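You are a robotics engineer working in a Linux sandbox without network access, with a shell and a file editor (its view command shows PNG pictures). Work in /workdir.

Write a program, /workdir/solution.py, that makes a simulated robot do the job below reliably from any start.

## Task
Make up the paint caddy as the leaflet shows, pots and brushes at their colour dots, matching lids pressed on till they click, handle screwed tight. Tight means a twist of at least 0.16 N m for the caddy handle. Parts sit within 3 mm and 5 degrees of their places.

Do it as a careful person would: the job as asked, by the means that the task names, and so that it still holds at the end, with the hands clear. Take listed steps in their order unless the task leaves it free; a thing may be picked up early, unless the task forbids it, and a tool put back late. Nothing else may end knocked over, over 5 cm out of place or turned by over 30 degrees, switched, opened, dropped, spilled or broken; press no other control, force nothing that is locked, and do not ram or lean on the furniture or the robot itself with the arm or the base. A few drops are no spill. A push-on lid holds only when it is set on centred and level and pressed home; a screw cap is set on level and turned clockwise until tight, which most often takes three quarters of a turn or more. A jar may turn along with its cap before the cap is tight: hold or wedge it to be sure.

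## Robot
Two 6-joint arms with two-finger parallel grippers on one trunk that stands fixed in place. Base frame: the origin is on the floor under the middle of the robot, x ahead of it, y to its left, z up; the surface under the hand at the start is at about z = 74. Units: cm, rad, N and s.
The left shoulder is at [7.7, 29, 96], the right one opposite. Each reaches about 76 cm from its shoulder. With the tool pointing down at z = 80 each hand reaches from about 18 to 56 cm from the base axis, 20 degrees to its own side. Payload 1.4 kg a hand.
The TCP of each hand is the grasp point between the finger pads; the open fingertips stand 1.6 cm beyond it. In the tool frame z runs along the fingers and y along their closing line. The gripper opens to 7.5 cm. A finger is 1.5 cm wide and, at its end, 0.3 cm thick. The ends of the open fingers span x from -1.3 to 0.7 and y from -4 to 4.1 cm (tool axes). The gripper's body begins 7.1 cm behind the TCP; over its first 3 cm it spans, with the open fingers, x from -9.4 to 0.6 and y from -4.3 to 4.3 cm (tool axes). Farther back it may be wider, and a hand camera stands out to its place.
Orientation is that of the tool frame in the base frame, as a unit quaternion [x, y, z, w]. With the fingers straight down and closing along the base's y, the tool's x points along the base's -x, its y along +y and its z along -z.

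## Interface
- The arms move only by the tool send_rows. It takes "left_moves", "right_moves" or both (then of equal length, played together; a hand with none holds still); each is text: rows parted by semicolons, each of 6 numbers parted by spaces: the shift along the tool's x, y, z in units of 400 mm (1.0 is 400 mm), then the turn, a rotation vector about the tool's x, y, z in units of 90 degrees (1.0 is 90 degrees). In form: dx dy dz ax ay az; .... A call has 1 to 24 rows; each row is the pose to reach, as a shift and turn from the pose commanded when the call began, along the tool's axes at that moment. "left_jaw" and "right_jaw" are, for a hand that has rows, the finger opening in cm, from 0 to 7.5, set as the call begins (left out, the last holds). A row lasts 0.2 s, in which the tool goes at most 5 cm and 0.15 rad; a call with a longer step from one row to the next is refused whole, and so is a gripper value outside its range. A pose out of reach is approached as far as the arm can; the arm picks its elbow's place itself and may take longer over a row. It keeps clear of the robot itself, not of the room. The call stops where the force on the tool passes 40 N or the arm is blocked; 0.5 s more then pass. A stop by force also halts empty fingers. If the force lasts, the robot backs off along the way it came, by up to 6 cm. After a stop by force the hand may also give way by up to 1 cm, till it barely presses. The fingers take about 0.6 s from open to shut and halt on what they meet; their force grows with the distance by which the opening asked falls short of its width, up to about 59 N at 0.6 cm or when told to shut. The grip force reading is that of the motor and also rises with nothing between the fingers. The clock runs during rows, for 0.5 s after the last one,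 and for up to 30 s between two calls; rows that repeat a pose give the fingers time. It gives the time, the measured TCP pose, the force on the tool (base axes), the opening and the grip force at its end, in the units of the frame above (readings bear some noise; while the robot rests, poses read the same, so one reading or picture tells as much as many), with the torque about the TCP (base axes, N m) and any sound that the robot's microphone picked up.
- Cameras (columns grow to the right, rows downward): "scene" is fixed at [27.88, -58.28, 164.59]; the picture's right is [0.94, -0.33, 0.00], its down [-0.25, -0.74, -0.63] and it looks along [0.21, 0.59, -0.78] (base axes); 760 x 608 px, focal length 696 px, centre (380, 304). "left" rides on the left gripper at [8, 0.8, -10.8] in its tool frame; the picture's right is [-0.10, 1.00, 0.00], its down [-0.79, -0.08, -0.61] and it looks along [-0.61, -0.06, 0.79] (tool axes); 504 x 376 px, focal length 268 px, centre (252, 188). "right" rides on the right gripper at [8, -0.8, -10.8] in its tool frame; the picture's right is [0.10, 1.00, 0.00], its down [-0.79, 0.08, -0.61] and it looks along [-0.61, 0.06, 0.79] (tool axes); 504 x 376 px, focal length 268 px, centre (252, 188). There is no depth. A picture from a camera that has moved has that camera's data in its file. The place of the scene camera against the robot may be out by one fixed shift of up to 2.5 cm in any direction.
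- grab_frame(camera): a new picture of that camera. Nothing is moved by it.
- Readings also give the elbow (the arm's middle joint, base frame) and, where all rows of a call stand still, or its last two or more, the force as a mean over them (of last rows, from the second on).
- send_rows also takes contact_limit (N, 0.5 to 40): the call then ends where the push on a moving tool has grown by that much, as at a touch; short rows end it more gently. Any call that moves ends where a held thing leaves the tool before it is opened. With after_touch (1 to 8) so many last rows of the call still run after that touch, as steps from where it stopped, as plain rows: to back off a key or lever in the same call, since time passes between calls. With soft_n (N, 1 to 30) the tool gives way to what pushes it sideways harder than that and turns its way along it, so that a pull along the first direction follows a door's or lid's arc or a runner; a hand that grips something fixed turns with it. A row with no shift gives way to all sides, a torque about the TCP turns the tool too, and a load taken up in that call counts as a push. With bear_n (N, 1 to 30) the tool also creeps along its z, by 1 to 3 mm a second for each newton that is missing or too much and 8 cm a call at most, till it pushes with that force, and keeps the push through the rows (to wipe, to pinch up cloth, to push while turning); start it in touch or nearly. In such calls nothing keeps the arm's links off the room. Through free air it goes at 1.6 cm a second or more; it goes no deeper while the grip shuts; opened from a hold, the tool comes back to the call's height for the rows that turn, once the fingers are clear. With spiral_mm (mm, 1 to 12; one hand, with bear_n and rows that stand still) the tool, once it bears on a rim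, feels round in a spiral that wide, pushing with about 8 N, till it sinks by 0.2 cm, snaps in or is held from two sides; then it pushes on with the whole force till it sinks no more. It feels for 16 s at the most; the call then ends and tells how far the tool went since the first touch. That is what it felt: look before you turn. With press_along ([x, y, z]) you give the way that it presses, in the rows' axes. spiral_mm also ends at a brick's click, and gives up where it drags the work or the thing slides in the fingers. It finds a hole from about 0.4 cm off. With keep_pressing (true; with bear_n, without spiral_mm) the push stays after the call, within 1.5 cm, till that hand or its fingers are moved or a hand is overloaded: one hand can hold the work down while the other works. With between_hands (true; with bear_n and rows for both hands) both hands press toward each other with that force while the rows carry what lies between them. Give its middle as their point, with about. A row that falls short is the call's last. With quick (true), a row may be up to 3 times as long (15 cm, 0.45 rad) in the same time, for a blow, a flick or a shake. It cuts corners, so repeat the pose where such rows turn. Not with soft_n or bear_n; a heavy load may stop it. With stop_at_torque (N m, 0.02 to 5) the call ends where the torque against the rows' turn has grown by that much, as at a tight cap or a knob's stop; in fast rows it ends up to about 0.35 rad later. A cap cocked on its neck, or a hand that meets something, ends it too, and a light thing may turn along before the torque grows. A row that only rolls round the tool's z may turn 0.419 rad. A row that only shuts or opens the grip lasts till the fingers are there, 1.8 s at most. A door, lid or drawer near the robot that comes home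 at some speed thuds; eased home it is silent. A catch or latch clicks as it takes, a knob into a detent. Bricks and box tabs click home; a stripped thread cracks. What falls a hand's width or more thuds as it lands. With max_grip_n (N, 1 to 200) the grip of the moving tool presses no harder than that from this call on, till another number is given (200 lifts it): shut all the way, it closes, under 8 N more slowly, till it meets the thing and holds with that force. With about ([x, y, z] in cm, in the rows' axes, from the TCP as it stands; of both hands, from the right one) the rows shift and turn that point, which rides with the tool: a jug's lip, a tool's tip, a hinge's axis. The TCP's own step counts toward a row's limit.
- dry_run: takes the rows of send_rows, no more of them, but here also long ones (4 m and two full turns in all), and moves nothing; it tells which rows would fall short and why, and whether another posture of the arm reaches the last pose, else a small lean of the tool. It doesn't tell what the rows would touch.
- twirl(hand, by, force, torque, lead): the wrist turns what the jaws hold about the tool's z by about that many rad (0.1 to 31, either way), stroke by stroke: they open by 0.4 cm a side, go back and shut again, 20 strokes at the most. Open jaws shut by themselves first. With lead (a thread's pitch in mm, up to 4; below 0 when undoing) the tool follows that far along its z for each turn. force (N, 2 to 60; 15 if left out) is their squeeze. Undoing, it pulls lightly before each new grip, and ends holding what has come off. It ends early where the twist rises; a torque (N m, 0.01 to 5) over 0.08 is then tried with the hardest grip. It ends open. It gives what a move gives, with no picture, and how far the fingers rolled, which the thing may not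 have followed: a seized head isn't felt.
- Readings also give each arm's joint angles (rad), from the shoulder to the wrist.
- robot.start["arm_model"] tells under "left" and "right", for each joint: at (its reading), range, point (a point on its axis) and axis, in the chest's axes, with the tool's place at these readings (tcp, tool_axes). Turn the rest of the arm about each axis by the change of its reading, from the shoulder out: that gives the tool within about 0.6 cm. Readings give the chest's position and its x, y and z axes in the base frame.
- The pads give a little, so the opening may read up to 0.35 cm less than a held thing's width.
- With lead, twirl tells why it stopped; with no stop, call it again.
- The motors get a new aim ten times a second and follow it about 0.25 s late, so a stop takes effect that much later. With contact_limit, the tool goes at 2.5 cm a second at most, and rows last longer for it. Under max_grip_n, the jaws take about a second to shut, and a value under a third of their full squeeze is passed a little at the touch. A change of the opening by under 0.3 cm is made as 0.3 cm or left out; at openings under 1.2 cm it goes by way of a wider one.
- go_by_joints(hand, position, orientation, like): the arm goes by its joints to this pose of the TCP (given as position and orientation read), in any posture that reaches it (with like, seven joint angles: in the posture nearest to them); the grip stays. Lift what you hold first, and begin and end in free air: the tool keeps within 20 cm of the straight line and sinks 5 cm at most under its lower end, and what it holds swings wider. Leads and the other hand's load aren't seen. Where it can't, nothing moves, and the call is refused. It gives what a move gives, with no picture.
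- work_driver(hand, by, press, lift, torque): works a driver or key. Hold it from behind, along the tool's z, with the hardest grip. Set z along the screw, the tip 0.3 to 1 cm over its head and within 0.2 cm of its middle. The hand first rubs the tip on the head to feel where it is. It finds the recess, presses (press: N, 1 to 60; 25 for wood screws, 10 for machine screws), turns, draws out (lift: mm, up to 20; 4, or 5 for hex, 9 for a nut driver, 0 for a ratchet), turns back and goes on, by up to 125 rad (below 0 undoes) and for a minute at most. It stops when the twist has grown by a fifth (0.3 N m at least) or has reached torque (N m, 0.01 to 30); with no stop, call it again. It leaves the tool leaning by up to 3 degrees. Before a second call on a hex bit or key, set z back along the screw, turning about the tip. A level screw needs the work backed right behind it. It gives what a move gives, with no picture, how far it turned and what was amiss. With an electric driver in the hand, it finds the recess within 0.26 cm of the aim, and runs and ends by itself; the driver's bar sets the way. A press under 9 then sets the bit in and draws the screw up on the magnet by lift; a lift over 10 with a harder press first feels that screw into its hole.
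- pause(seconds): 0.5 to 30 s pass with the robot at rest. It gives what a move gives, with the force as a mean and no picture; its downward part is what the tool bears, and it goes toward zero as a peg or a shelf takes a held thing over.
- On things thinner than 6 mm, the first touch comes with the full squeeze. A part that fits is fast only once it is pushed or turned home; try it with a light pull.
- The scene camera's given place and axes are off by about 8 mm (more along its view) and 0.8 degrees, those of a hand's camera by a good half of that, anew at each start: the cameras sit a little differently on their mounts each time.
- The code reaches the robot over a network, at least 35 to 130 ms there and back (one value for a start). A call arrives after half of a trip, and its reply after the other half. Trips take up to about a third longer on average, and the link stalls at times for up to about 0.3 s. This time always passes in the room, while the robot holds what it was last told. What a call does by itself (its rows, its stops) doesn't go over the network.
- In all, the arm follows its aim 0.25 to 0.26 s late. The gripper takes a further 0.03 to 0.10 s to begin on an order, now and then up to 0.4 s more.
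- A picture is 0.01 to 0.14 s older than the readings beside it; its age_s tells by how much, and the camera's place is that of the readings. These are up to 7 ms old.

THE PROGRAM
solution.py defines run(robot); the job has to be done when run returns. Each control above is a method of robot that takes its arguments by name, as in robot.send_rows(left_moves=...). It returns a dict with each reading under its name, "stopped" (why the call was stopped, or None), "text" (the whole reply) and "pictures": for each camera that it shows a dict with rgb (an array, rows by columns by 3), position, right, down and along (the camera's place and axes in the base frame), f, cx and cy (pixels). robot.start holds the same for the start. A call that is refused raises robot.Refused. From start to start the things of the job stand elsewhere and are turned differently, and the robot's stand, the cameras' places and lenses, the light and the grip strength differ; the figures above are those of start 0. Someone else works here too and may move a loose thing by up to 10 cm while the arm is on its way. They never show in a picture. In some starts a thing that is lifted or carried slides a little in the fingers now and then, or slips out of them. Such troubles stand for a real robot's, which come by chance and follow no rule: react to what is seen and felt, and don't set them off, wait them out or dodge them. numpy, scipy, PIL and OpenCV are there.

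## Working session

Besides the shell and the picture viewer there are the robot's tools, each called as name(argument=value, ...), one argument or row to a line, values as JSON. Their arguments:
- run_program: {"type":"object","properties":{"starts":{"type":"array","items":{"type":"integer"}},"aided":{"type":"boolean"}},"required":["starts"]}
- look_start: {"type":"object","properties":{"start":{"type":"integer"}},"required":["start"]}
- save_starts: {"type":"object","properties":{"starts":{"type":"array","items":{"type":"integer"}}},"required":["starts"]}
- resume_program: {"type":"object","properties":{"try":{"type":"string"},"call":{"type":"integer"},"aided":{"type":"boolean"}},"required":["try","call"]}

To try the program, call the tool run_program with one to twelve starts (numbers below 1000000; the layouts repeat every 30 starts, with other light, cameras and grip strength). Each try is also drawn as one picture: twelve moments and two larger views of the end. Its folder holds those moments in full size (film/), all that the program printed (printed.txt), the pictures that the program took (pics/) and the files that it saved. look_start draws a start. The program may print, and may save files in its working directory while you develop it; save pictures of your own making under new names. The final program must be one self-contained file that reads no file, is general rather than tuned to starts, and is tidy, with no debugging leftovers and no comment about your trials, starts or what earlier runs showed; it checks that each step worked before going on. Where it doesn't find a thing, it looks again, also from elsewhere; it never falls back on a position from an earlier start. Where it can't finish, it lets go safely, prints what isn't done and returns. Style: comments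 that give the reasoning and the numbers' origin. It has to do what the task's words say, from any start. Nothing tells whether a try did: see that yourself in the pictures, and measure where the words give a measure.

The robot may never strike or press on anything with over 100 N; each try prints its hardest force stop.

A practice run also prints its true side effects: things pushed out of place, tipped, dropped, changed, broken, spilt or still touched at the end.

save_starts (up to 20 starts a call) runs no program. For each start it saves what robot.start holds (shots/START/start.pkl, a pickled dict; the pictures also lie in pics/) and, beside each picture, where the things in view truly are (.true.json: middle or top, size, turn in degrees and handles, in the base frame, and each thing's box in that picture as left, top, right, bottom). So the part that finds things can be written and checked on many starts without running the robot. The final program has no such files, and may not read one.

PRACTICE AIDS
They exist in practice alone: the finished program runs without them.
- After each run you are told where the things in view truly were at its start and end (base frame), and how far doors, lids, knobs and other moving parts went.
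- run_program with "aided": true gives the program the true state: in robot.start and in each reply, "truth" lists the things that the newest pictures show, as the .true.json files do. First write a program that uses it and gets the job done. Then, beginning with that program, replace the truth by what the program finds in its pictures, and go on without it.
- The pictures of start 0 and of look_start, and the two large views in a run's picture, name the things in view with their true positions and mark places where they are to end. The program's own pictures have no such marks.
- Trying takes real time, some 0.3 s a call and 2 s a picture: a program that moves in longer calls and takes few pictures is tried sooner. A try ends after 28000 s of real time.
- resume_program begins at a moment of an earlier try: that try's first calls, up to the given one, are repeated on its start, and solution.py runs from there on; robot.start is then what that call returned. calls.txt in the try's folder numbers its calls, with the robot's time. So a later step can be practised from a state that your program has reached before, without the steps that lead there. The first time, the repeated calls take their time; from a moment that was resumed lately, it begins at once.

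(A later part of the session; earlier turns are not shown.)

```bash
cd /workdir/dev; cat src/70_bench.py
```

```text
# ---------------------------------------------------------------- the work place

class Bench:
    """What is known of the work place, and the arms' ways through it."""

    def __init__(self, robot):
        self.robot = robot
        self.arms = {side: Arm(robot, side) for side in ('left', 'right')}
        self.things = {(kind, colour): Thing(kind, colour) for kind, colour in KIT}
        self.caddy = self.finder = None
        self.rack = []
        self.surveyed = False
        self.doubts = 0  # how many pictures have lately not shown the caddy where it should be

    def other(self, arm):
        return self.arms['left' if arm.side == 'right' else 'right']

    # -- what is in the way

    def fixtures(self):
        found = []
        if self.caddy:
            caddy, (p, R) = self.caddy, self.caddy.mat
            found.append(Box(caddy.p, caddy.R, (*DECK_BOX[0], -4), (*DECK_BOX[1], 0), ground=True))
            found.append(Box(p, R, (*MAT_BOX[0], -6), (*MAT_BOX[1], MAT - DECK), ground=True))
            found.append(Box(p, R, (22, -50, -4), (40, 50, 40)))  # the leaflet's stand behind the mat
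            found += [Ball(caddy.at(STUD, DECK + 0.8), 0.5), Ball(p + R @ np.r_[PEG, MAT + 0.9 - DECK], 0.45)]
        if not self.surveyed:  # anything as tall as a brush may stand anywhere
            found.append(Box(np.zeros(3), np.eye(3), (18, -80, 60), (90, 80, MAT + 17)))
        return found + self.rack

    def standing(self, but=()):
        """The things that have been seen and are in no hand."""
        return [thing for thing in self.things.values() if thing.p is not None and thing.held is None and thing not in but]

    def known(self, but=()):
        return [thing for thing in self.standing(but) if not thing.lost]

    def loads(self):
        for arm in self.arms.values():
            if arm.load:
                arm.load.p, arm.load.R = arm.load_pose()
        return [arm.load for arm in self.arms.values() if arm.load]

    def other_arm(self, arm):
        other = self.other(arm)
        p, R = other.pose()
        hand = [Ball(p + R @ b[:3], b[3]) for b in np.array([(-1, 0, -1, 4.5), (-4, 0, -8, 8), (-4, 0, -15, 5), (8, 0, -12, 3)])]
        return hand + [Ball(middle, radius + 1) for middle, radius in zip(arm_middles(*other.chain(other.q)[:2]), ARM_RADII)]

    def obstacles(self, arm):
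        return self.other_arm(arm) + self.fixtures() + self.standing() + [load for load in self.loads() if load is not arm.load]

    def travel(self, arm, goal, jaw=None):
        arm.move(route(arm, goal, self.obstacles(arm), max(jaw or 0, arm.gap)), jaw=jaw)

    def park(self, arm):
        """Draws the arm back to its own side, clear of the other's work and of the table."""
        side = np.sign(arm.kin.base[1])
        goal = arm.kin.solve(arm.kin.base + [24, 16 * side, 5], aim(35 * side, 5))
        self.loads()
        if np.abs(goal - arm.q).max() > 0.1:
            self.travel(arm, goal)

    # -- looking

    def viewpoint(self, arm, target, distance, slope, swing=0, roll=0, hiding=(), unlike=()):
        """Readings at which the camera sees `target` in the free half of its picture, from about that distance, that
        many degrees off the vertical and that far round from the line to the shoulder. Nothing `hiding` may stand in
        the way, and the line of sight has to differ by 28 degrees from that of the views `unlike`."""
        radial = deg(np.arctan2(*(target - arm.kin.base)[1::-1]))
        grid = np.array(list(itertools.product(range(-60, 61, 15), range(-30, 41, 6), (-10, 0, 10), (0.85, 1, 1.15, 1.35, 1.6))))
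        sight = unit(arm.mount[1] @ [0, -0.2, 1])  # 11 degrees above the picture's middle, as the fingers fill the bottom
        R = aim(radial + swing + grid[:, 0], slope - deg(np.arccos(sight[2])) + grid[:, 1], roll + grid[:, 2])
        q = arm.readings_for(target - R @ arm.mount[0] - (R @ sight) * distance * grid[:, 3:], R)
        cost = (grid[:, 0] / 30) ** 2 + (grid[:, 1] / 14) ** 2 + (grid[:, 2] / 15) ** 2 + (np.log(grid[:, 3]) / 0.22) ** 2
        rays = target - (R @ sight)[:, None] * np.arange(1.5, 0.8 * distance, 0.7)[:, None]
        room = np.min([o.distance(rays).min(1) for o in hiding] + [np.full(len(q), 1.2)], 0)
        cost, open_view = cost + ((1.2 - room) / 0.5) ** 2, room > 0.4
        for view in unlike:
            open_view &= R @ sight @ unit(target - view.p) < np.cos(rad(28))
        order = [i for i in np.argsort(cost) if open_view[i] and arm.kin.margin(q[i]) >= 0.08]
        obstacles = self.obstacles(arm)
        for i in range(0, min(len(order), 400), 40):
            some = q[order[i:i + 40]]
            clear = clearance(arm, some, hand_balls(arm, 7.5), obstacles) > 2.5
            if clear.any():
                return some[clear][0]
        raise Trouble('no place to look from')

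    def look(self, arm, rough=False):
        """A picture; where it shows the caddy, it also refines the arm's model and tells if the caddy has been shifted."""
        view = arm.look()
        self.loads()
        for hull in hand_hulls(self.other(arm)):
            if ((hull - view.p) @ view.R[:, 2]).min() > 1:
                view.cover(hull)
        view.caddy = self.caddy
        if not self.caddy:
            return view
        free = view.covered([hull for thing in self.known() + self.loads() for hull in thing.hulls()])
        fit = self.caddy.measure(free, False)
        if fit.matched < (0.8 if rough else 0.6) * fit.visible and (rough or fit.visible > 120):
            fit = max(fit, self.caddy.measure(free, True), key=lambda fit: fit.matched)
        if DEBUG > 1 or DEBUG and fit.visible > 60 and fit.matched < .7 * fit.visible: print('  look', arm.side, fit.matched, fit.visible)
        # The arm's model errs by under 0.8 cm; what is farther off is no fault of its.
        if fit.matched > max(50, 0.6 * fit.visible) and (rough or self.caddy.apart(self.caddy.level(free, fit)) < 0.8):
            arm.note(view, fit, self.caddy.p, self.caddy.R)
            arm.locate(view)
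            # What the model still misses is the same for the caddy and the hand in this picture, and drops out.
            free.p, free.R = view.p, view.R
            view.caddy = copy.copy(self.caddy)
            view.caddy.p, view.caddy.R = align([free], self.caddy.outline, self.caddy.p, self.caddy.R,
                                               spread((0.25, 0.25, 0.15), (0.25, 0.25, 0.4)), (5, 3, 2, 2), 7)[:2]
        elif self.surveyed and fit.visible > 85 and not 0.3 < fit.matched / fit.visible < 0.6:
            self.doubts += 1
            if self.doubts == 1:
                raise Trouble('the caddy is not seen where it was')
        return view

    def follow_caddy(self):
        """Looks at the caddy with each hand. If both see it shifted alike, it is taken there with all that is in it."""
        caddy, seen = self.caddy, []
        for arm in self.arms.values():
            self.park(self.other(arm))
            self.travel(arm, self.viewpoint(arm, caddy.at(DECK_BOX.mean(0)), 40, 35))
            view = arm.look()
            fit = max((caddy.measure(view, rough) for rough in (False, True)), key=lambda fit: fit.matched)
            if DEBUG: print('  caddy', fit.matched, fit.visible, caddy.level(view, fit).p - caddy.p)
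            if fit.matched > 110:
                seen.append(caddy.level(view, fit))
        if len(seen) == 2 and seen[0].apart(seen[1]) < 1 and min(map(caddy.apart, seen)) > 0.5:
            caddy.p, caddy.R = (seen[0].p + seen[1].p) / 2, rot('z', heading_of(seen[0].R + seen[1].R))
            for thing in self.things.values():
                if thing.placed:
                    self.seat(thing)

    def seat(self, thing):
        thing.p, thing.R = self.caddy.at(thing.home, SEAT[thing.kind]), np.eye(3)
        thing.placed, thing.lost, thing.views = True, False, []

    # -- the first look round

    def find_caddy(self):
        """Looks for the caddy from the scene camera and, if an arm is in the way, from the hands."""
        left, right = self.arms.values()
        for arm, y in ((None, 0), (left, 15), (right, -10), (left, 35), (right, -30)):
            if arm:
                self.park(self.other(arm))
                self.travel(arm, self.viewpoint(arm, np.array([50, y, DECK]), 42, 35))
            view = arm.look() if arm else View(self.robot.grab_frame(camera='scene')['pictures']['scene'])
            score, xy, heading = Caddy.search(view, (50, 0), 45, rad(np.arange(-180, 180, 6)))
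            fit = Caddy(xy, heading).measure(view, True)
            if score > 0.4 and fit.matched > max(200, 0.7 * fit.visible):
                ray = fit.p - view.p
                self.caddy = Caddy((view.p + ray * (DECK - view.p[2]) / ray[2])[:2], heading_of(fit.R))
                return
        raise Trouble('the caddy is not to be seen')

    def calibrate(self, arm):
        """Looks at the caddy in postures that differ in every joint, with the fingers at several openings."""
        self.park(self.other(arm))
        middle = self.caddy.at(DECK_BOX.mean(0))
        views = []
        for distance, slope, swing, roll, jaw in ((40, 35, 0, 0, 7.5), (36, 30, 40, 15, 3.5), (34, 55, 20, -20, 0.0),
                                                  (36, 35, -40, -10, 5.5), (42, 60, -15, 20, 1.5), (32, 45, 0, 0, 0.0)):
            views += self.peek(arm, middle, distance, slope, swing, jaw, rough=True, roll=roll)
            if len(views) in (1, 4):
                arm.fit_fingers(views)
        arm.fit_fingers(views)
        if len(arm.sightings) < 4:
            raise Trouble('the %s hand does not see the caddy well enough' % arm.side)
        return views

    def peek(self, arm, target, distance, slope, swing, jaw=0, rough=False, **wishes):
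        """A list with one picture of `target`, or with none if the hand can't get there."""
        try:
            goal = self.viewpoint(arm, target, distance, slope, swing, **wishes)
            path = route(arm, goal, self.obstacles(arm), max(jaw, arm.gap))
        except Trouble:
            return []
        arm.move(path, jaw=jaw)
        return [self.look(arm, rough)]

    def scan(self, arm):
        """Pictures of the arm's half of the table, each part of it from two directions at least."""
        self.park(self.other(arm))
        side, (p, R) = np.sign(arm.kin.base[1]), self.caddy.mat
        return [view for x, y, slope, swing in ((-20, 12, 15, 0), (-22, 34, 15, 0), (-6, 40, 30, -25), (10, 34, 42, 20), (10, 22, 42, -25), (-6, 22, 25, 25))
                for view in self.peek(arm, p + R @ (x, side * y - 4, MAT - DECK), 34, slope, side * swing)]

    def read_dots(self, views):
        """Gives each pot, lid and brush the well or hole whose dot has its colour."""
        for kinds, colours, places, dots in ((('pot', 'lid'), PAINTS, WELLS, WELL_DOTS), (('brush',), BRUSHES, HOLES, HOLE_DOTS)):
            P = np.array([self.caddy.at(dot) for dot in dots])
            tones = np.array([np.where(view.shows(view.project(P))[:, None], self.finder.tones(view).at(view.project(P)), np.nan) for view in views])
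            wanted = np.array([Tones.of(colour) for colour in colours])
            # Least squares: the wood that blurs into the small dots shifts them all alike, and so changes nothing.
            misses = np.sum((wanted[:, None] - np.nanmedian(tones, 0)) ** 2, -1)
            if DEBUG: print('dots', linear_sum_assignment(misses)[1], misses.round(2).tolist() if len(dots) == 3 else '')
            for colour, i in zip(colours, linear_sum_assignment(misses)[1]):
                for kind in kinds:
                    self.things[kind, colour].home = places[i]
        self.things['beaker', 'grey'].home, self.things['handle', 'brown'].home = BEAKER_WELL, STUD

    def find_rack(self):
        """The brushes' rack, a block of 12 by 3 by 3 cm, lies along the row of those that stand in it."""
        feet = np.array([t.p for t in self.known() if t.kind == 'brush' and t.R[2, 2] > 0.9 and not t.placed])
        if len(feet) == 3 or len(feet) == 2 and not self.rack:
            along = max((b - a for a, b in itertools.combinations(feet, 2)), key=norm)
            half = 6 if len(feet) == 3 else 8
            self.rack = [Box(np.r_[feet.mean(0)[:2], MAT], rot('z', np.arctan2(along[1], along[0])), (-half, -1.5, 0), (half, 1.5, 3))]

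    def survey(self):
        if not self.caddy:
            self.find_caddy()
        views = [view for side in ('right', 'left') for step in (self.calibrate, self.scan) for view in step(self.arms[side])]
        for view in views:
            view.arm.locate(view)
        self.finder = Finder(self.caddy, views)
        self.read_dots(views)
        missing = self.finder.assign(views, list(self.things.values()), self.caddy.p, 80, [])
        if missing:
            self.finder.assign(self.scan(self.arms['left']) + self.scan(self.arms['right']), missing, self.caddy.p, 80, self.known())
        self.find_rack()
        self.surveyed = True

    # -- keeping track

    def search(self, thing):
        """Finds a thing that is not where it was: first round that place, then all over the table."""
        if DEBUG: print('search', thing.name)
        near = self.caddy.p if thing.p is None else np.r_[thing.p[:2], min(thing.p[2], self.caddy.ground(thing.p) + 4)]
        views, arms = [], sorted(self.arms.values(), key=lambda arm: norm(arm.kin.base - near))
        for arm in arms:
            self.park(self.other(arm))
            for distance, slope, swing in ((32, 30, -25), (32, 45, 25), (40, 15, 0)):
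                views += self.peek(arm, near, distance, slope, swing, 7.5)
                if len(views) > 1 and not self.finder.assign(views, [thing], near, 22, self.known(), 0.55):
                    return self.find_rack()
            views += self.scan(arm)
            if not self.finder.assign(views, [thing], self.caddy.p, 80, self.known(), 0.5 if arm is arms[0] else SURE):
                return self.find_rack()
        thing.missed += 1
        raise Trouble('the %s is not to be seen' % thing.name)

    def strays(self):
        """The things that may stand in the way unseen; one that a search has already missed is let be."""
        return [thing for thing in self.standing() if thing.lost and not thing.missed]

    def review(self, view, target):
        """Marks the things near `target` that should plainly show in this picture and do not."""
        for thing in self.known([target]):
            if not thing.placed and norm(thing.p - target.p) < 16:
                others = self.known([thing])
                for seeing in self.finder.seeing([view], thing.p, others):
                    if seeing.shows(seeing.project(thing.shape.outline(seeing, thing.p, thing.R)[0])).mean() > 0.8:
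                        score = self.finder.follow(view, thing, others)[0]
                        thing.lost = score < 0.3
                        if DEBUG and score < .45: print('  review', thing.name, '%.2f' % score)

    def confirm(self, view, thing):
        """Fits the thing in a close picture. False if it is gone, or lies so differently that the grasp has to be chosen anew."""
        finder, others, before = self.finder, self.known([thing]), (thing.p, thing.R)
        score, p, R = finder.follow(view, thing, others)
        if DEBUG: print('  confirm %.2f' % score, p - thing.p, deg(rotvec(R @ thing.R.T)))
        if score < 0.3:
            thing.lost = True
            finder.assign([view], [thing], thing.p, 13, others, 0.6)
            return False
        # One picture from near by, with the earlier ones from other sides, tells best how it stands.
        views = [view] + (thing.views[:3] if norm(p - thing.p) < 1.3 else [])
        same = finder.refine(views, thing, p, R, others, 0.3)[0] + 0.04
        for rival, q, axes in finder.candidates(views, thing, p, 2, others):
            if rival > same and axes[:, 2] @ R[:, 2] < 0.98:
                if DEBUG: print('  rival %.2f %.2f' % (rival, same), q - p, axes[:, 2])
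                _, p, R = finder.refine([view], thing, q, axes, others, 0.4)
                same = rival
        axis = R[:, 2] @ before[1]
        thing.p, thing.R, thing.views = p, before[1] @ upright(axis), views  # the grasp's azimuth counts from the old axes
        return norm(p - before[0]) < 0.8 and axis[2] > np.cos(rad(10))
```

```bash
cd /workdir/dev; cat src/80_skills.py
```

```text
# ---------------------------------------------------------------- handling

class Hands(Bench):
    """Picking up, carrying and putting in."""

    def rests(self, thing, away=()):
        """Poses on free, flat ground where the thing can be set down to be taken anew, well clear of the things `away`."""
        caddy, size = self.caddy, thing.size
        P = np.array(list(itertools.product(np.arange(27, 60, 3.0), np.arange(-48, 58, 3.0), [0.0])))
        P[:, 2] = caddy.ground(P)
        others = [o for o in self.fixtures() + self.standing([thing]) if not getattr(o, 'ground', False)]
        room = np.min([o.distance(P + UP) for o in others] + [norm(P - o.p, axis=1) - 12 for o in away]
                      + [-caddy.inside(P, DECK_BOX), np.abs(caddy.inside(P, MAT_BOX)) + 1.5], 0)
        spots = []
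        for p in P[np.argsort(-room)][:np.sum(room > size + 2)]:
            if all(norm(p - spot) > 9 for spot in spots):
                spots.append(p)
        poses = []
        if thing.kind in ('pot', 'lid', 'beaker'):
            poses += [(p + thing.shape.half * UP, np.eye(3)) for p in spots]
        if thing.R[2, 2] < 0.7 or not poses:
            poses += [(p + height * UP, R) for p in spots for height, R in thing.lying(12)]
        return poses

    def pick(self, thing, hop):
        """Takes the thing and lifts it; False if a close look shows that the grasp has to be chosen anew."""
        arm, grip, held = hop.arm, hop.grip, in_hand(hop.grip, np.array(hop.lean))

        def tool():
            R = thing.R @ aim(hop.azimuth, hop.lean)
            return thing.p - R @ held[0], R
        p, R = tool()
        self.travel(arm, arm.path(p + 5 * way_out(R), R), min(grip.width + OPENING + 1, 7.5))
        view = self.look(arm)
        self.review(view, thing)
        if not self.confirm(view, thing) or any(norm(t.p - thing.p) < 16 for t in self.strays()):
            return False
        p, R = tool()
        tips = p + np.vstack([finger(side, grip.width)[:4] for side in (-1, 1)]) @ R.T
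        # The thing rests on the ground, so its height in the picture tells how far the arm's model is off here.
        foot = np.vstack(thing.hulls())
        rise = np.clip(np.min(foot[:, 2] - self.caddy.ground(foot)), -0.6, 0.6) if thing.kind == 'lid' else 0
        height = np.min(tips[:, 2] - self.caddy.ground(tips)) - rise
        p = p + max(0.2 - height, 0) * UP
        for goal in (p + 1.5 * way_out(R), p):
            arm.move(arm.line(goal, R), jaw=grip.width + OPENING)
            if norm(arm.pose()[0] - goal) > 1.3:
                thing.lost = True
                self.withdraw(arm, grip.width + OPENING)
                raise Trouble('the hand met something on its way to the %s' % thing.name)
        arm.trim(np.zeros(3), p, 0.12, 2)
        if height < 0.35:  # a flat thing: the ground sets the height better than the arm can
            arm.press(np.tile(arm.path(p - 0.3 * UP, R), (3, 1)), np.array(grip.pad), -1.0 * UP)
        at = arm.pose()[0] - p
        arm.grip(0, max_grip_n=grip.force)
        arm.send([arm.command] * 3)
        if DEBUG: print('  at', at, 'gap', arm.gap, arm.reply[arm.side + '_gripper_force'])
        p, R = arm.pose()
        if not grip.width - 0.5 < arm.gap < grip.width + 0.3:
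            gap, thing.lost = arm.gap, True
            self.withdraw(arm, grip.width + OPENING)
            raise Trouble('the fingers shut to %.1f cm, not on the %s' % (gap, thing.name))
        thing.held, arm.load = ((R.T @ (thing.p - p)) * [1, 0, 1], held[1]), thing
        thing.grip, thing.views, thing.barren, thing.placed = grip, [], [], False
        if not thing.threaded:
            arm.move(arm.line(p + grip.lift * UP, R))
        self.feel(arm, self.look(arm))
        return True

    def holds(self, arm):
        return arm.gap > arm.load.grip.width - 0.55

    def feel(self, arm, view):
        """Measures how the load lies in the fingers, from the hand's own picture."""
        thing = arm.load
        if not self.holds(arm):
            raise Trouble('the %s is no longer in the fingers' % thing.name)
        views, (p, R), pad = [view.seen_from(*view.tool)], thing.held, np.array(thing.grip.pad)

        def fitted(angle, slide):
            swing = rot('y', rad(angle))
            fit = align(views, thing.shape.outline, pad + swing @ (p - pad) + slide, swing @ R, spread((0.3, 0.1, 0.3), 2), (5, 3, 2, 2))
            # Rims and highlights offer false matches, so a change has to be worth it: 1.2 % more edges for each degree.
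            return fit.matched / (fit.visible + 10) - 0.012 * deg(norm(rotvec(fit.R @ R.T))) - 0.06 * norm(fit.p - p), fit
        # It may have slid along the pads, or turned between them.
        slides = np.vstack([0 * UP, ring(0.3, 4) @ rot('x', np.pi / 2).T, -0.7 * R[:, 2], -1.2 * R[:, 2]])
        score, fit = max((fitted(0, slide) for slide in slides), key=lambda option: option[0])
        if score < 0.75:
            score, fit = max([(score, fit)] + [fitted(angle, slide) for angle in (-5, 5, -10, 10, -16, 16, -24, 24) for slide in slides[:5]],
                             key=lambda option: option[0])
        if DEBUG: print('  held', fit.matched, fit.visible, (fit.p - thing.held[0]).round(2), deg(rotvec(fit.R @ thing.held[1].T)).round(1))
        thing.held = fit.p, fit.R

    def facing(self, arm, p, R, tilt=0):
        """The axes R, spun about their z so that the arm can best hold its load there as it now lies in the fingers."""
        thing = arm.load
        cost = postures(arm, thing.grip, p, R, [part[None] for part in thing.held], self.fixtures() + self.standing(), tilt, 0)[0]
        if not np.isfinite(cost.min()):
            raise Trouble('the %s cannot be put there as it lies in the fingers' % thing.name)
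        return R @ rot('z', rad(AZIMUTHS[cost.argmin()]))

    def withdraw(self, arm, jaw):
        arm.relax()
        arm.grip(jaw)
        arm.send([arm.command] * 2)
        arm.back_off(way_out(arm.pose()[1]), 4)

    def let_go(self, arm):
        thing = arm.load
        thing.p, thing.R = arm.load_pose()
        arm.load = thing.held = None
        self.withdraw(arm, thing.grip.width + 1.1)

    def set_down(self, arm, p, R):
        thing, rest = arm.load, (p, R)
        R = self.facing(arm, p, R)
        self.travel(arm, arm.path(*arm.tool_for(p + 3 * UP, R)))
        self.feel(arm, self.look(arm))
        tcp, axes = arm.tool_for(p, R)
        tips = tcp + finger(1, arm.gap)[:4] @ axes.T
        p = p + max(self.caddy.ground(p) - tips[:, 2].min(), 0) * UP  # the fingertips may meet the ground first
        arm.move(arm.line(*arm.tool_for(p + 0.5 * UP, R)))
        arm.press(arm.line(*arm.tool_for(p - 0.1 * UP, R), 0.3), thing.held[0], -1.5 * UP)
        if DEBUG: print('  down', (arm.load_pose()[0] - p).round(2))
        self.let_go(arm)
        thing.p, thing.R = np.r_[thing.p[:2], rest[0][2]], rest[1]

    # -- into the caddy

    def goal(self, thing):
        """Its pose when the hand lets go of it."""
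        return self.caddy.at(thing.home, SEAT[thing.kind] + (0.7 if thing.kind in ('pot', 'beaker') else 0)), self.caddy.R

    def hook(self, arm, level, start, stages):
        """Brings a round thing to a seat that is hardly wider than it. It leans toward the hand, so that its near edge
        dips in first; drawn against the seat's wall, that edge centres it as it is righted.

        Each stage gives steps of (shift ahead, height of that edge over `level`, share of the lean) and the push (N)
        downward and ahead. Returns the height over `level` at which the thing's foot has come to rest.
        """
        thing = arm.load
        radius, half, tilt = thing.shape.radius, thing.shape.half, TILTS[thing.kind]
        R = self.facing(arm, *self.goal(thing), tilt)
        ahead, edge = R[:, 0], np.array([-radius, 0, -half])
        # The edge finds its way from 0.3 cm to either side, so after two misses the next tries go that far aside.
        aside, thing.tries = R[:, 1] * (0, 0, 0.3, -0.3)[thing.tries % 4], thing.tries + 1

        def tool(caddy, shift, height, lean):
            axes = R @ rot('y', -rad(lean * tilt))
            return arm.tool_for(caddy.at(thing.home, level + height) + aside + (shift - radius) * ahead - axes @ edge, axes)
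        self.travel(arm, arm.path(*tool(self.caddy, start[0], 3, 1)))
        view = self.look(arm)
        self.feel(arm, view)
        caddy, point = view.caddy, thing.held[0] + thing.held[1] @ edge
        arm.move(arm.line(*tool(caddy, *start, 1)))
        arm.trim(point, caddy.at(thing.home) + aside + (start[0] - radius) * ahead, 0.1)

        def where():
            p, axes = arm.load_pose()
            at = (p + axes @ edge - caddy.at(thing.home, level)) @ R + [radius, 0, 0]
            return at.round(2), deg(rotvec(R.T @ axes)).round(1)
        if DEBUG: print('  over', *where())
        for steps, down, forth in stages:
            arm.press(np.array([arm.path(*tool(caddy, *step)) for step in steps]), point, forth * ahead - down * UP)
            if DEBUG and thing.kind != 'pot': print('   ', *where())
        if DEBUG: print('  in', *where())
        return arm.load_pose()[0][2] - half - caddy.at(thing.home, level)[2]

    def sink(self, arm):
        """Lowers a pot or the beaker 1.4 cm into its well; from there it slides to the bottom."""
        stages = ((((0.33, 0.2, 1), (0.33, -0.1, 1), (0.33, -0.3, 1)), 1.5, 0),
                  (((0.23, -0.35, 1), (0.13, -0.4, 1), (0.03, -0.5, 1), (0.03, -0.6, 1)), 2.5, -1.5),
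                  (((0.03, -0.7, 0.7), (0.03, -0.8, 0.4), (0, -1, 0), (0, -1.4, 0)), 2.5, -0.5))
        if self.hook(arm, DECK, (0.33, 0.5), stages) > -1:
            raise Trouble('the %s did not go into its well' % arm.load.name)

    def cap(self, arm):
        """Sets the lid over the neck of its pot, centred and level, and presses it, harder each time, till it is heard to snap."""
        lid = arm.load
        stages = ((((-0.3, 0.7, 1), (-0.3, 0.4, 1), (-0.3, 0.2, 1)), 1.5, 0),
                  (((-0.2, 0.1, 1), (-0.1, 0.05, 1), (0, 0, 1), (0.05, 0, 1)), 2, 1.5),
                  (((0.05, 0, 0.7), (0.05, 0, 0.4), (0, 0, 0), (0, 0, 0)), 2.5, 0.7))
        arm.heard = ''
        # Over the neck it rests 0.1 cm above its seat, on the rim 0.5 cm.
        if self.hook(arm, SEAT['lid'] - lid.shape.half, (-0.3, 1.1), stages) > 0.36:
            raise Trouble('the %s does not go over the neck of its pot' % lid.name)
        p, R = arm.load_pose()
        seated = arm.path(*arm.tool_for(p - 0.3 * UP, upright(R[:, 2]).T @ R))
        for force in (13, 19):
            ramp = np.r_[np.linspace(3, force, 6)[1:], force, force, force, np.linspace(force, 3, 4)[1:]]
            try:
                arm.press(np.tile(seated, (len(ramp), 1)), lid.held[0], -ramp[:, None] * UP)
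            finally:
                lid.fast = 'snap' in arm.heard or 'click' in arm.heard
            if DEBUG: print('  pressed', force, arm.load_pose()[0] - p, arm.load_pose()[1][:, 2], 'snap' in arm.heard)
            if lid.fast:
                return
        raise Trouble('the %s did not click' % lid.name)

    def watch(self, arm):
        """Has the other hand measure the load against the caddy, from two sides if it can. The load's place in the fingers
        is set to suit, which takes up the errors of the holding arm's model."""
        thing, other = arm.load, self.other(arm)
        p, R = arm.load_pose()
        foot = p - R[:, 2] * thing.shape.half
        views = []
        for slope, swing in ((52, -35), (52, 35), (35, 0), (65, 70), (65, -70)):
            if len(views) < 2:
                views += self.peek(other, foot, 24, slope, swing, 7.5, hiding=self.known() + self.other_arm(other), unlike=views)
        views = [self.caddy.steadied(view) for view in self.finder.seeing(views, foot, self.known())]

        def fitted(shift):
            fit = align(views, thing.shape.outline, p + shift, R, spread(0.5, 3), (7, 5, 3, 2, 2))
            # Edges alone may belong to its neighbour; the colour between them tells.
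            return fit, self.finder.rating(views, thing, fit.p, fit.R)
        shifts = np.vstack([0 * UP, ring(0.5, 4), ring(1.1, 8), 0.6 * UP, -0.6 * UP, -1.2 * UP])
        fit, rating = max(map(fitted, shifts), key=lambda f: f[0].matched + 100 * f[1] - 10 * norm(f[0].p - p))
        if DEBUG: print('  watched', len(views), fit.matched, fit.visible, '%.2f' % rating, fit.p - p, deg(rotvec(fit.R @ R.T)), [(fit.p - v.p).round(0) for v in views], 'mid', self.caddy.local(fit.p) - np.r_[thing.home, 0]); tell(self, thing)
        if fit.matched < max(40, 0.5 * fit.visible) or rating < 0.12:
            raise Trouble('the %s is not seen where it should be' % thing.name)
        tcp, axes = arm.pose()
        thing.held = axes.T @ (fit.p - tcp), axes.T @ fit.R

    def stick(self, arm, top, least):
        """Brings the foot of a slim thing down on its place, which begins at the height `top`, till it is `least` cm in."""
        thing = arm.load
        half = thing.shape.half
        R = self.facing(arm, *self.goal(thing))

        def tool(height, shift=0 * UP):
            return arm.tool_for(self.caddy.at(thing.home, top + height + half) + R @ shift, R)

        def foot():
            p, axes = arm.load_pose()
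            return (p - half * axes[:, 2] - self.caddy.at(thing.home, top)) @ R
        self.travel(arm, arm.path(*tool(2.5)))
        self.feel(arm, self.look(arm))
        for shift in np.vstack([0 * UP, 0 * UP, ring(0.2, 4)[[0, 2, 1, 3]]]):
            # A miss may have turned it in the fingers, so it is measured anew each time.
            arm.move(arm.line(*tool(1.5)))
            self.watch(arm)
            point = thing.held[0] - half * thing.held[1][:, 2]
            arm.move(arm.line(*tool(0.5, shift)))
            arm.trim(point, self.caddy.at(thing.home) + R @ shift, 0.05)
            if DEBUG: print('  over', foot(), deg(rotvec(R.T @ arm.load_pose()[1])))
            for heights, force in (((0.3, 0.1, -0.1, -0.3), 0.7), ((-0.5, -0.7, -0.9, -0.9), 1.5)):
                arm.press(np.array([arm.path(*tool(height, shift)) for height in heights]), point, -force * UP)
                if DEBUG: print('  in', foot(), np.round(arm.reply[arm.side + '_force']))
            if foot()[2] < -least and thing.kind == 'handle':  # it sinks just as well beside its stud
                self.watch(arm)
                if DEBUG: print('  foot', foot())
            if foot()[2] < -least and norm(foot()[:2]) < 0.65:
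                return tool, point, foot
        raise Trouble('the %s did not go into its place' % thing.name)

    def plant(self, arm):
        """Stands a brush in its hole and takes it down to the bottom."""
        brush = arm.load
        tool, point, foot = self.stick(arm, DECK, 0.5)
        bottom = SEAT['brush'] - brush.shape.half - DECK
        for heights in np.array_split(np.arange(-1, bottom - 0.3, -0.25), 2):
            arm.press(np.array([arm.path(*tool(height)) for height in heights]), point, -2 * UP)
            if DEBUG: print('  in', foot(), np.round(arm.reply[arm.side + '_force']))
        if foot()[2] > bottom + 0.7:
            raise Trouble('the %s sticks in its hole' % brush.name)

    def stroke(self, arm):
        """The readings, 2.5 degrees apart, at which the hand goes round the handle clockwise, and which of them it is at."""
        handle = arm.load
        R = arm.load_pose()[1]
        angles = np.arange(120, -121, -2.5)
        R = rot('z', heading_of(R) + rad(angles)) @ handle.held[1].T
        q = arm.readings_for(self.caddy.at(STUD, SEAT['handle'] + 0.25) - R @ handle.held[0], R)
        free = (arm.kin.margin(q) > 0.08) & (clearance(arm, q, hand_balls(arm, 4.6, False), self.obstacles(arm)) > 0.8)
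        stretches, now = ndimage.label(free | (angles == 0))[0], len(angles) // 2
        stretch = np.flatnonzero((stretches == stretches[now]) & (np.abs(angles) <= 65))
        if DEBUG: print('  range', angles[stretch[[0, -1]]])
        if len(stretch) < 12:
            raise Trouble('there is no room to turn the handle')
        return q[stretch], now - stretch[0]

    def screw(self, arm):
        """Sets the handle on its stud and turns it clockwise, stroke by stroke, till it is tight.

        At a squeeze of 30 N the pads slip on the knob at about 0.45 N m: well over the 0.16 N m asked for, and half of
        what would turn the caddy. So the grip serves as a slipping clutch.
        """
        handle = arm.load
        if handle.threaded:
            self.watch(arm)
        else:
            self.stick(arm, DECK + 1.3, 0.4)
        point = handle.held[0] - handle.shape.half * handle.held[1][:, 2]
        q, now = self.stroke(arm)
        handle.threaded = True
        turned, twists, friction = 0, [0, 0, 0], None

        def advance(count, push):
            arm.press(q[now + 2:now + 2 * count + 1:2], point, -push * UP)
            if DEBUG and 'heard' in arm.reply['text']: print([l for l in arm.reply['text'].split('\n') if 'heard' in l])
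            return min(count, (len(q) - 1 - now) // 2) * 2, arm.reply[arm.side + '_moment'][2]
        arm.grip(0, max_grip_n=30)
        while turned < 3000:  # the thread takes a little over four turns
            if now + 2 < len(q):
                steps, moment = advance(1 if twists[-1] > 0.12 else 5, 3 if turned < 360 else 1)
                now, turned = now + steps, turned + 2.5 * steps
                twists.append(0 if friction is None else moment - friction)
                if np.mean(twists[-4:]) > 0.24 and min(twists[-3:]) > 0.16:
                    if DEBUG: print('  tight', turned, np.array(twists[-12:]), friction)
                    handle.fast = True
                    return
                continue
            if DEBUG: print('  turn', turned, np.array(twists[-4:]))
            arm.relax()
            arm.grip(4.6)
            arm.move(q[:now:3][::-1])
            if friction is None:  # the joints' friction shows in the moment too, so it is measured in a stroke with open fingers
                now, moments = 0, []
                while now + 2 < len(q):
                    steps, moment = advance(3, 0)
                    now, moments = now + steps, moments + [moment]
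                friction = np.median(moments)
                arm.move(q[:now:3][::-1])
            now = 0
            arm.grip(0, max_grip_n=30)
            arm.send([arm.command] * 2)
            if not self.holds(arm):
                raise Trouble('the fingers have slipped off the handle')
        handle.threaded = False
        raise Trouble('the handle does not get tight')
```

```bash
cd /workdir/dev; grep -n "" /workdir/runs/025_start146/out.txt | sed -n '1,400p' | cut -c1-230 | awk 'NR>=95' | head -170
```

```text
95:  [v57 c276]  held 75 78 [ 0.    0.   -0.01] [-0.2  0.1  0.1]
96:  over [ 0.29 -0.01  0.83] [ -0.3 -10.1  -0.2]
97:  in [-0.07  0.   -1.74] [ 0.2 -0.4 -0.2]
98:  [v58 c288]  in place? blue pot 79 97 0.56 [-0.19  0.02  0.07] [ 0.04 -0.02  1.  ]
99:    TRUE [-0.1  0.   0. ] tilt 0 yaw 54.0 [76.3, 80.5]
100:== blue pot True clock 478
101:white lid plan 4.2 left 0.03 20 300 1 None
102:  [v59 c291]  confirm 0.80 [-0.05 -0.06 -0.07] [ 0.12  0.12 -2.22]
103:  at [-0.12 -0.01  0.08] gap 3.86 28.1
104:  [v60 c301]  held 60 73 [ 0.06 -0.01 -0.16] [-0.2  1.7 -0. ]
105:  [v61 c304]  held 69 73 [ 0.03 -0.   -0.04] [ 0.3 -0.6 -0. ]
106:  over [-0.32 -0.02  1.17] [ 0.3 -8.3 -0.2]
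107:    [-0.55  0.02  0.09] [ 0.3 -7.4 -0.1]
108:    [0.07 0.11 0.03] [ 0.3 -8.5 -0. ]
109:    [ 0.08 -0.07  0.15] [ 0.3 -0.9 -0.3]
110:  in [ 0.08 -0.07  0.15] [ 0.3 -0.9 -0.3]
111:  pressed 13 [-0.09  0.09 -0.21] [-0. -0.  1.] True
112:  [v62 c317]  in place? white lid 71 90 0.69 [0.01 0.01 0.04] [ 0.   -0.01  1.  ]
113:    TRUE [0.1 0.  2.1] tilt 0 yaw 21.0 [79.9, 81.0]
114:== white lid True clock 524
115:yellow lid plan 7.2 left 0.03 50 10 1 None
116:  [v63 c320]  confirm 0.88 [ 0.17  0.02 -0.09] [0.07 0.09 2.53]
117:  at [-0.05  0.16  0.03] gap 3.86 26.7
118:  [v64 c330]  held 66 66 [-0.09 -0.01 -0.12] [ 0.3  0.3 -0.4]
119:  [v65 c333]  held 54 65 [ 0.05 -0.01 -0.17] [ 0.3 -1.3 -0.4]
120:  over [-0.28 -0.05  1.13] [-0.2 -8.4  0.2]
121:    [-0.45  0.07  0.15] [-0.1 -7.7  0.3]
122:    [ 0.03 -0.04  0.07] [-0.1 -8.5  0.3]
123:    [-0.01 -0.06  0.2 ] [ 0.4 -0.8 -0. ]
124:  in [-0.01 -0.06  0.2 ] [ 0.4 -0.8 -0. ]
125:  pressed 13 [-0.08 -0.07 -0.2 ] [-0.01 -0.01  1.  ] True
126:  [v66 c347]  in place? yellow lid 72 88 0.59 [ 0.06 -0.05  0.05] [-0.01 -0.    1.  ]
127:    TRUE [ 0.1 -0.1  2.1] tilt 0 yaw 82.0 [79.9, 81.0]
128:== yellow lid True clock 571
129:red lid plan 5.3 right 0.03 45 0 1 None
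130:  [v67 c351]  confirm 0.88 [-0.01  0.03 -0.12] [-0.08 -0.08  9.98]
131:the right arm was stopped: stopped in row 1 (right hand): the force on the tool passed its limit at 40 N (the readings are from after the stop); the commanded pose is now the measured one
132:red lid plan 5.6 right 0.03 45 350 1 None
133:  [v68 c365]  confirm 0.89 [ 0.06 -0.06  0.02] [ 0.09 -0.19 10.24]
134:  at [-0.14  0.09  0.03] gap 3.86 28.8
135:  [v69 c375]  held 70 70 [ 0.09  0.03 -0.3 ] [-0.4  0.6  0.4]
136:  [v70 c378]  held 69 70 [ 0.01 -0.01  0.01] [ 0.2  0.5 -0.2]
137:  over [-0.28  0.06  1.42] [ 0.3 -8.1  0.3]
138:    [-0.46  0.17  0.2 ] [ 0.4 -7.5  0.4]
139:    [ 0.12 -0.03  0.13] [ 0.3 -8.5  0.3]
140:    [0.17 0.04 0.16] [ 0.7 -1.   0.3]
141:  in [0.17 0.04 0.16] [ 0.7 -1.   0.3]
142:  pressed 13 [ 0.1  -0.15 -0.2 ] [ 0.   -0.01  1.  ] True
143:  [v71 c391]  in place? red lid 80 89 0.39 [0.04 0.06 0.1 ] [0.02 0.01 1.  ]
144:    TRUE [0.1 0.1 2.1] tilt 0 yaw -142.0 [79.9, 81.0]
145:== red lid True clock 642
146:blue lid plan 5.8 right 0.03 50 0 1 None
147:  [v72 c394]  confirm 0.85 [ 0.03  0.05 -0.1 ] [ 0.02  0.17 -3.82]
148:  at [ 0.17 -0.11  0.07] gap 3.78 27.0
149:  [v73 c402]  held 74 75 [ 0.35  0.01 -0.31] [-0.2  0.4  0.3]
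150:  [v74 c405]  held 80 80 [0.28 0.   0.23] [-0.  -0.6 -0.2]
151:  over [-0.35  0.02  1.29] [ 0.3 -8.   0.4]
152:    [-0.4   0.15  0.16] [ 0.2 -7.7  0.5]
153:    [0.06 0.09 0.13] [ 0.3 -8.3  0.4]
154:    [0.02 0.06 0.19] [ 0.5 -0.7  0.3]
155:  in [0.02 0.06 0.19] [ 0.5 -0.7  0.3]
156:  pressed 13 [-0.01 -0.08 -0.2 ] [ 0.   -0.01  1.  ] True
157:  [v75 c419]  in place? blue lid 79 93 0.58 [0.03 0.13 0.08] [-0.   -0.01  1.  ]
158:    TRUE [0.1 0.1 2.1] tilt 0 yaw -55.0 [79.9, 81.0]
159:== blue lid True clock 687
160:green lid plan 4.0 left 0.03 20 300 1 None
161:  [v76 c425]  confirm 0.92 [-0.04 -0.16 -0.14] [0.3  0.14 0.88]
162:  at [0.19 0.35 0.12] gap 3.75 27.8
163:  [v77 c435]  held 69 74 [ 0.02 -0.03  0.05] [-0.9 -0.8  0.4]
164:  [v78 c438]  held 71 74 [ 0.03 -0.   -0.05] [ 0.2 -0.1 -0.1]
165:  over [-0.28  0.   -0.05] [-1.4 -7.3  0.2]
166:    [-0.14  0.01 -0.16] [-1.4 -7.7  0.3]
167:    [ 0.35  0.06 -0.32] [-1.3 -8.4  0.3]
168:    [ 0.3   0.04 -0.18] [-1.4 -0.9  0.3]
169:  in [ 0.3   0.04 -0.18] [-1.4 -0.9  0.3]
170:  pressed 13 [-0.02 -0.02 -0.16] [0.01 0.02 1.  ] True
171:  [v79 c450]  in place? green lid 85 91 0.55 [ 0.16 -0.01 -0.12] [ 0. -0.  1.]
172:    TRUE [0.1 0.  2.1] tilt 0 yaw 144.0 [79.9, 81.0]
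173:== green lid True clock 741
174:black lid plan 4.2 right 0.03 35 10 1 None
175:  [v80 c454]  confirm 0.87 [ 0.1   0.   -0.08] [0.07 0.06 2.74]
176:  at [0.12 0.12 0.16] gap 3.86 28.2
177:  [v81 c462]  held 70 75 [-0.05  0.03 -0.16] [-0.2  0.7  0.1]
178:  [v82 c465]  held 65 75 [ 0.06 -0.   -0.12] [-0.1  0.7 -0. ]
179:  over [-0.25 -0.    0.83] [ 0.2 -8.   0. ]
180:    [-0.61  0.1   0.12] [ 0.1 -7.4  0.1]
181:    [0.05 0.13 0.09] [ 0.1 -8.3  0.2]
182:    [0.13 0.02 0.14] [ 0.3 -0.7  0. ]
183:  in [0.13 0.02 0.14] [ 0.3 -0.7  0. ]
184:  pressed 13 [ 0.01 -0.07 -0.2 ] [-0.   -0.01  1.  ] True
185:  [v83 c477]  in place? black lid 75 94 0.60 [ 0.16  0.15 -0.08] [-0. -0.  1.]
186:    TRUE [0.1 0.1 2.1] tilt 0 yaw 130.0 [79.9, 81.0]
187:== black lid True clock 784
188:grey beaker plan 3.7 right 1.9 35 10 1 None
189:  [v84 c480]  confirm 0.81 [-0.03  0.05 -0.13] [0.28 0.57 6.05]
190:  at [0.1  0.05 0.21] gap 4.86 33.4
191:  [v85 c488]  held 78 88 [-0.17 -0.01  0.16] [ 1.9 -1.7 -1. ]
192:  [v86 c492]  held 76 89 [ 0.01  0.03 -0.07] [-1.3  1.7  0.5]
193:  over [ 0.25 -0.04  0.35] [ 0.4 -9.7 -0.1]
194:    [-0.18 -0.01 -0.22] [ 0.3 -9.  -0. ]
195:    [ 0.22  0.01 -0.59] [  0.3 -10.5  -0.1]
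196:    [ 0.22  0.01 -2.06] [-0.1 -0.8 -0. ]
197:  in [ 0.22  0.01 -2.06] [-0.1 -0.8 -0. ]
198:  [v87 c503]  in place? grey beaker 101 114 0.73 [-0.19 -0.16  0.09] [0.02 0.01 1.  ]
199:    TRUE [-0.1 -0.1  1.2] tilt 0 yaw -121.0 [76.3, 82.9]
200:== grey beaker True clock 826
201:orange brush plan 3.6 right 0.0 70 350 1 None
202:  [v88 c506]  confirm 0.94 [-0.27 -0.02 -0.02] [0.06 0.03 0.35]
203:  at [ 0.06 -0.02  0.16] gap 0.81 46.7
204:  [v89 c515]  held 49 49 [ 0.03 -0.02 -0.08] [-0.1  0.4  0.3]
205:  [v90 c518]  held 49 49 [-0.   -0.    0.01] [ 0.  0. -0.]
206:  [v91 c523]  [v92 c526]  watched 2 103 103 0.73 [ 0.2   0.25 -0.28] [ 0.29  0.58 -0.03] [array([ 10., -24., -11.]), array([ 24., -18.,  -5.])] mid [0.38 0.08 9.87]
207:    TRUE [0.2 0.2 9.8] tilt 0 yaw -48.0 [79.8, 96.6]
208:  over [-0.08  0.07  0.47] [0.17 0.2  0.04]
209:  in [-0.26  0.08 -0.62] [-0.  0.  3.]
210:  in [-0.16  0.19 -1.14] [1. 1. 2.]
211:  in [-0.18  0.15 -2.37] [1. 1. 3.]
212:  in [-0.18  0.1  -3.11] [ 0. -0.  4.]
213:  [v93 c541]  in place? orange brush 62 62 0.79 [-0.06  0.02 -0.14] [ 0.01 -0.01  1.  ]
214:    TRUE [-0.   0.   5.6] tilt 0 yaw -48.0 [75.6, 92.4]
215:== orange brush True clock 888
216:purple brush plan 4.5 right 0.0 60 20 1 None
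217:  [v94 c545]  confirm 0.92 [-0.27 -0.12 -0.01] [-0.06 -0.01  0.6 ]
218:  at [ 0.06 -0.05  0.17] gap 0.81 47.0
219:  [v95 c553]  held 51 52 [ 0.1  -0.    0.13] [-0.1  0.7  0.2]
220:  [v96 c556]  held 49 49 [ 0.19 -0.02 -0.36] [-0.1  1.2  0. ]
221:  [v97 c561]  [v98 c564]  watched 2 87 90 0.65 [0.13 0.64 0.07] [1.62 0.14 0.03] [array([ 13., -21.,  -3.]), array([ 25., -12.,  -7.])] mid [ 0.33  0.3  10.01]
222:    TRUE [0.2 0.4 9.8] tilt 1 yaw -41.0 [79.8, 96.6]
223:  over [ 0.13 -0.08  0.44] [-0.48 -0.14  0.  ]
224:  in [-0.03  0.18 -0.37] [0. 0. 3.]
225:  in [-0.02  0.14 -1.03] [-2.  0.  1.]
226:  in [ 0.09  0.27 -2.27] [0. 0. 2.]
227:  in [ 0.19  0.2  -2.95] [2. 1. 7.]
228:  [v99 c579]  in place? purple brush 61 61 0.50 [-0.07  0.02 -0.13] [ 0.01 -0.01  1.  ]
229:    TRUE [-0.   0.   5.6] tilt 0 yaw -43.0 [75.6, 92.4]
230:== purple brush True clock 951
231:teal brush plan 4.7 right 0.0 60 10 1 None
232:  [v100 c583]  confirm 0.96 [-0.26 -0.09 -0.01] [ 0.03  0.01 -0.56]
233:  at [0.02 0.03 0.07] gap 0.81 46.1
234:  [v101 c591]  held 52 52 [ 0.3 -0.   0. ] [-0.1  0.   0.1]
235:  [v102 c594]  held 52 52 [ 0.2  -0.01 -0.06] [-0.2  1.5  0.2]
236:  [v103 c598]  [v104 c601]  watched 2 111 113 0.71 [-0.15  0.79  0.39] [ 1.07 -0.3  -0.03] [array([ 13., -20.,  -3.]), array([29.,  2., -4.])] mid [-0.24  0.56  9.8 ]
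237:    TRUE [-0.2  0.4  9.6] tilt 1 yaw -21.0 [79.6, 96.5]
238:  over [ 0.01 -0.03  0.65] [-0.18  0.54 -0.33]
239:  in [-0.02  0.23 -0.17] [-1.  0.  4.]
240:  in [ 0.24  0.15 -0.35] [-4. -1.  2.]
241:  [v105 c609]  [v106 c612]  watched 2 76 76 0.66 [ 0.18 -0.25  0.2 ] [-0.16 -0.73 -0.01] [array([ 11., -21.,  -6.]), array([26., -8., -8.])] mid [ 0.12 -0.07 10.32]
242:    TRUE [ 0.2 -0.1 10.4] tilt 0 yaw -20.0 [80.4, 97.2]
243:  over [-0.04  0.01  0.37] [-0.04  0.    0.11]
244:  in [0.07 0.2  0.04] [ 0. -0.  5.]
245:  in [ 0.   -0.04 -0.83] [1. 1. 0.]
246:  in [-0.02 -0.08 -2.14] [ 0. -1.  3.]
247:  in [-0.07 -0.05 -2.68] [-2. -1.  6.]
248:  [v107 c626]  in place? teal brush 54 54 0.71 [-0.02 -0.02 -0.01] [-0. -0.  1.]
249:    TRUE [-0.   0.   5.6] tilt 0 yaw -20.0 [75.6, 92.4]
250:== teal brush True clock 1033
251:brown handle plan 5.9 left 4.1 70 290 1 None
252:  [v108 c631]  confirm 0.75 [-0.17  0.28  0.42] [ 6.61 -0.83  2.08]
253:  at [ 0.    0.1  -0.16] gap 3.02 41.2
254:  [v109 c641]  held 120 120 [0.08 0.02 0.21] [-0.3 -1.1  0.4]
255:  [v110 c645]  held 114 118 [ 0.07  0.01 -0.09] [0.1 0.5 0.2]
256:  [v111 c649]  [v112 c652]  watched 2 116 123 0.70 [ 0.15 -0.2   0.25] [-2.2  -3.1  -0.03] [array([  5.,  26., -12.]), array([23., 19., -6.])] mid [0.26 0.46 8.1 ]
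257:  over [0.52 0.18 0.04] [-1.4  -0.66 -1.16]
258:  in [0.89 0.02 0.07] [-2.  0.  6.]
259:  in [ 1.25  0.09 -0.1 ] [-0.  0.  6.]
260:  [v113 c663]  [v114 c666]  watched 2 102 103 0.53 [-0.33  0.17 -0.15] [1.38 4.68 0.02] [array([  4.,  26., -12.]), array([ 24.,  18., -18.])] mid [-0.22  0.67  6.83]
261:  over [ 0.28  0.47 -0.17] [-1.3   0.23 -1.29]
262:  in [ 0.64  0.36 -0.13] [-1.  1.  7.]
263:  in [ 0.91  0.33 -0.23] [-1.  0.  4.]
264:  [v115 c677]  [v116 c680]  watched 2 102 104 0.53 [-0.17  0.09  0.05] [ 1.04  3.19 -0.06] [array([  5.,  26., -12.]), array([ 24.,  18., -18.])] mid [-0.05  0.81  6.83]
```

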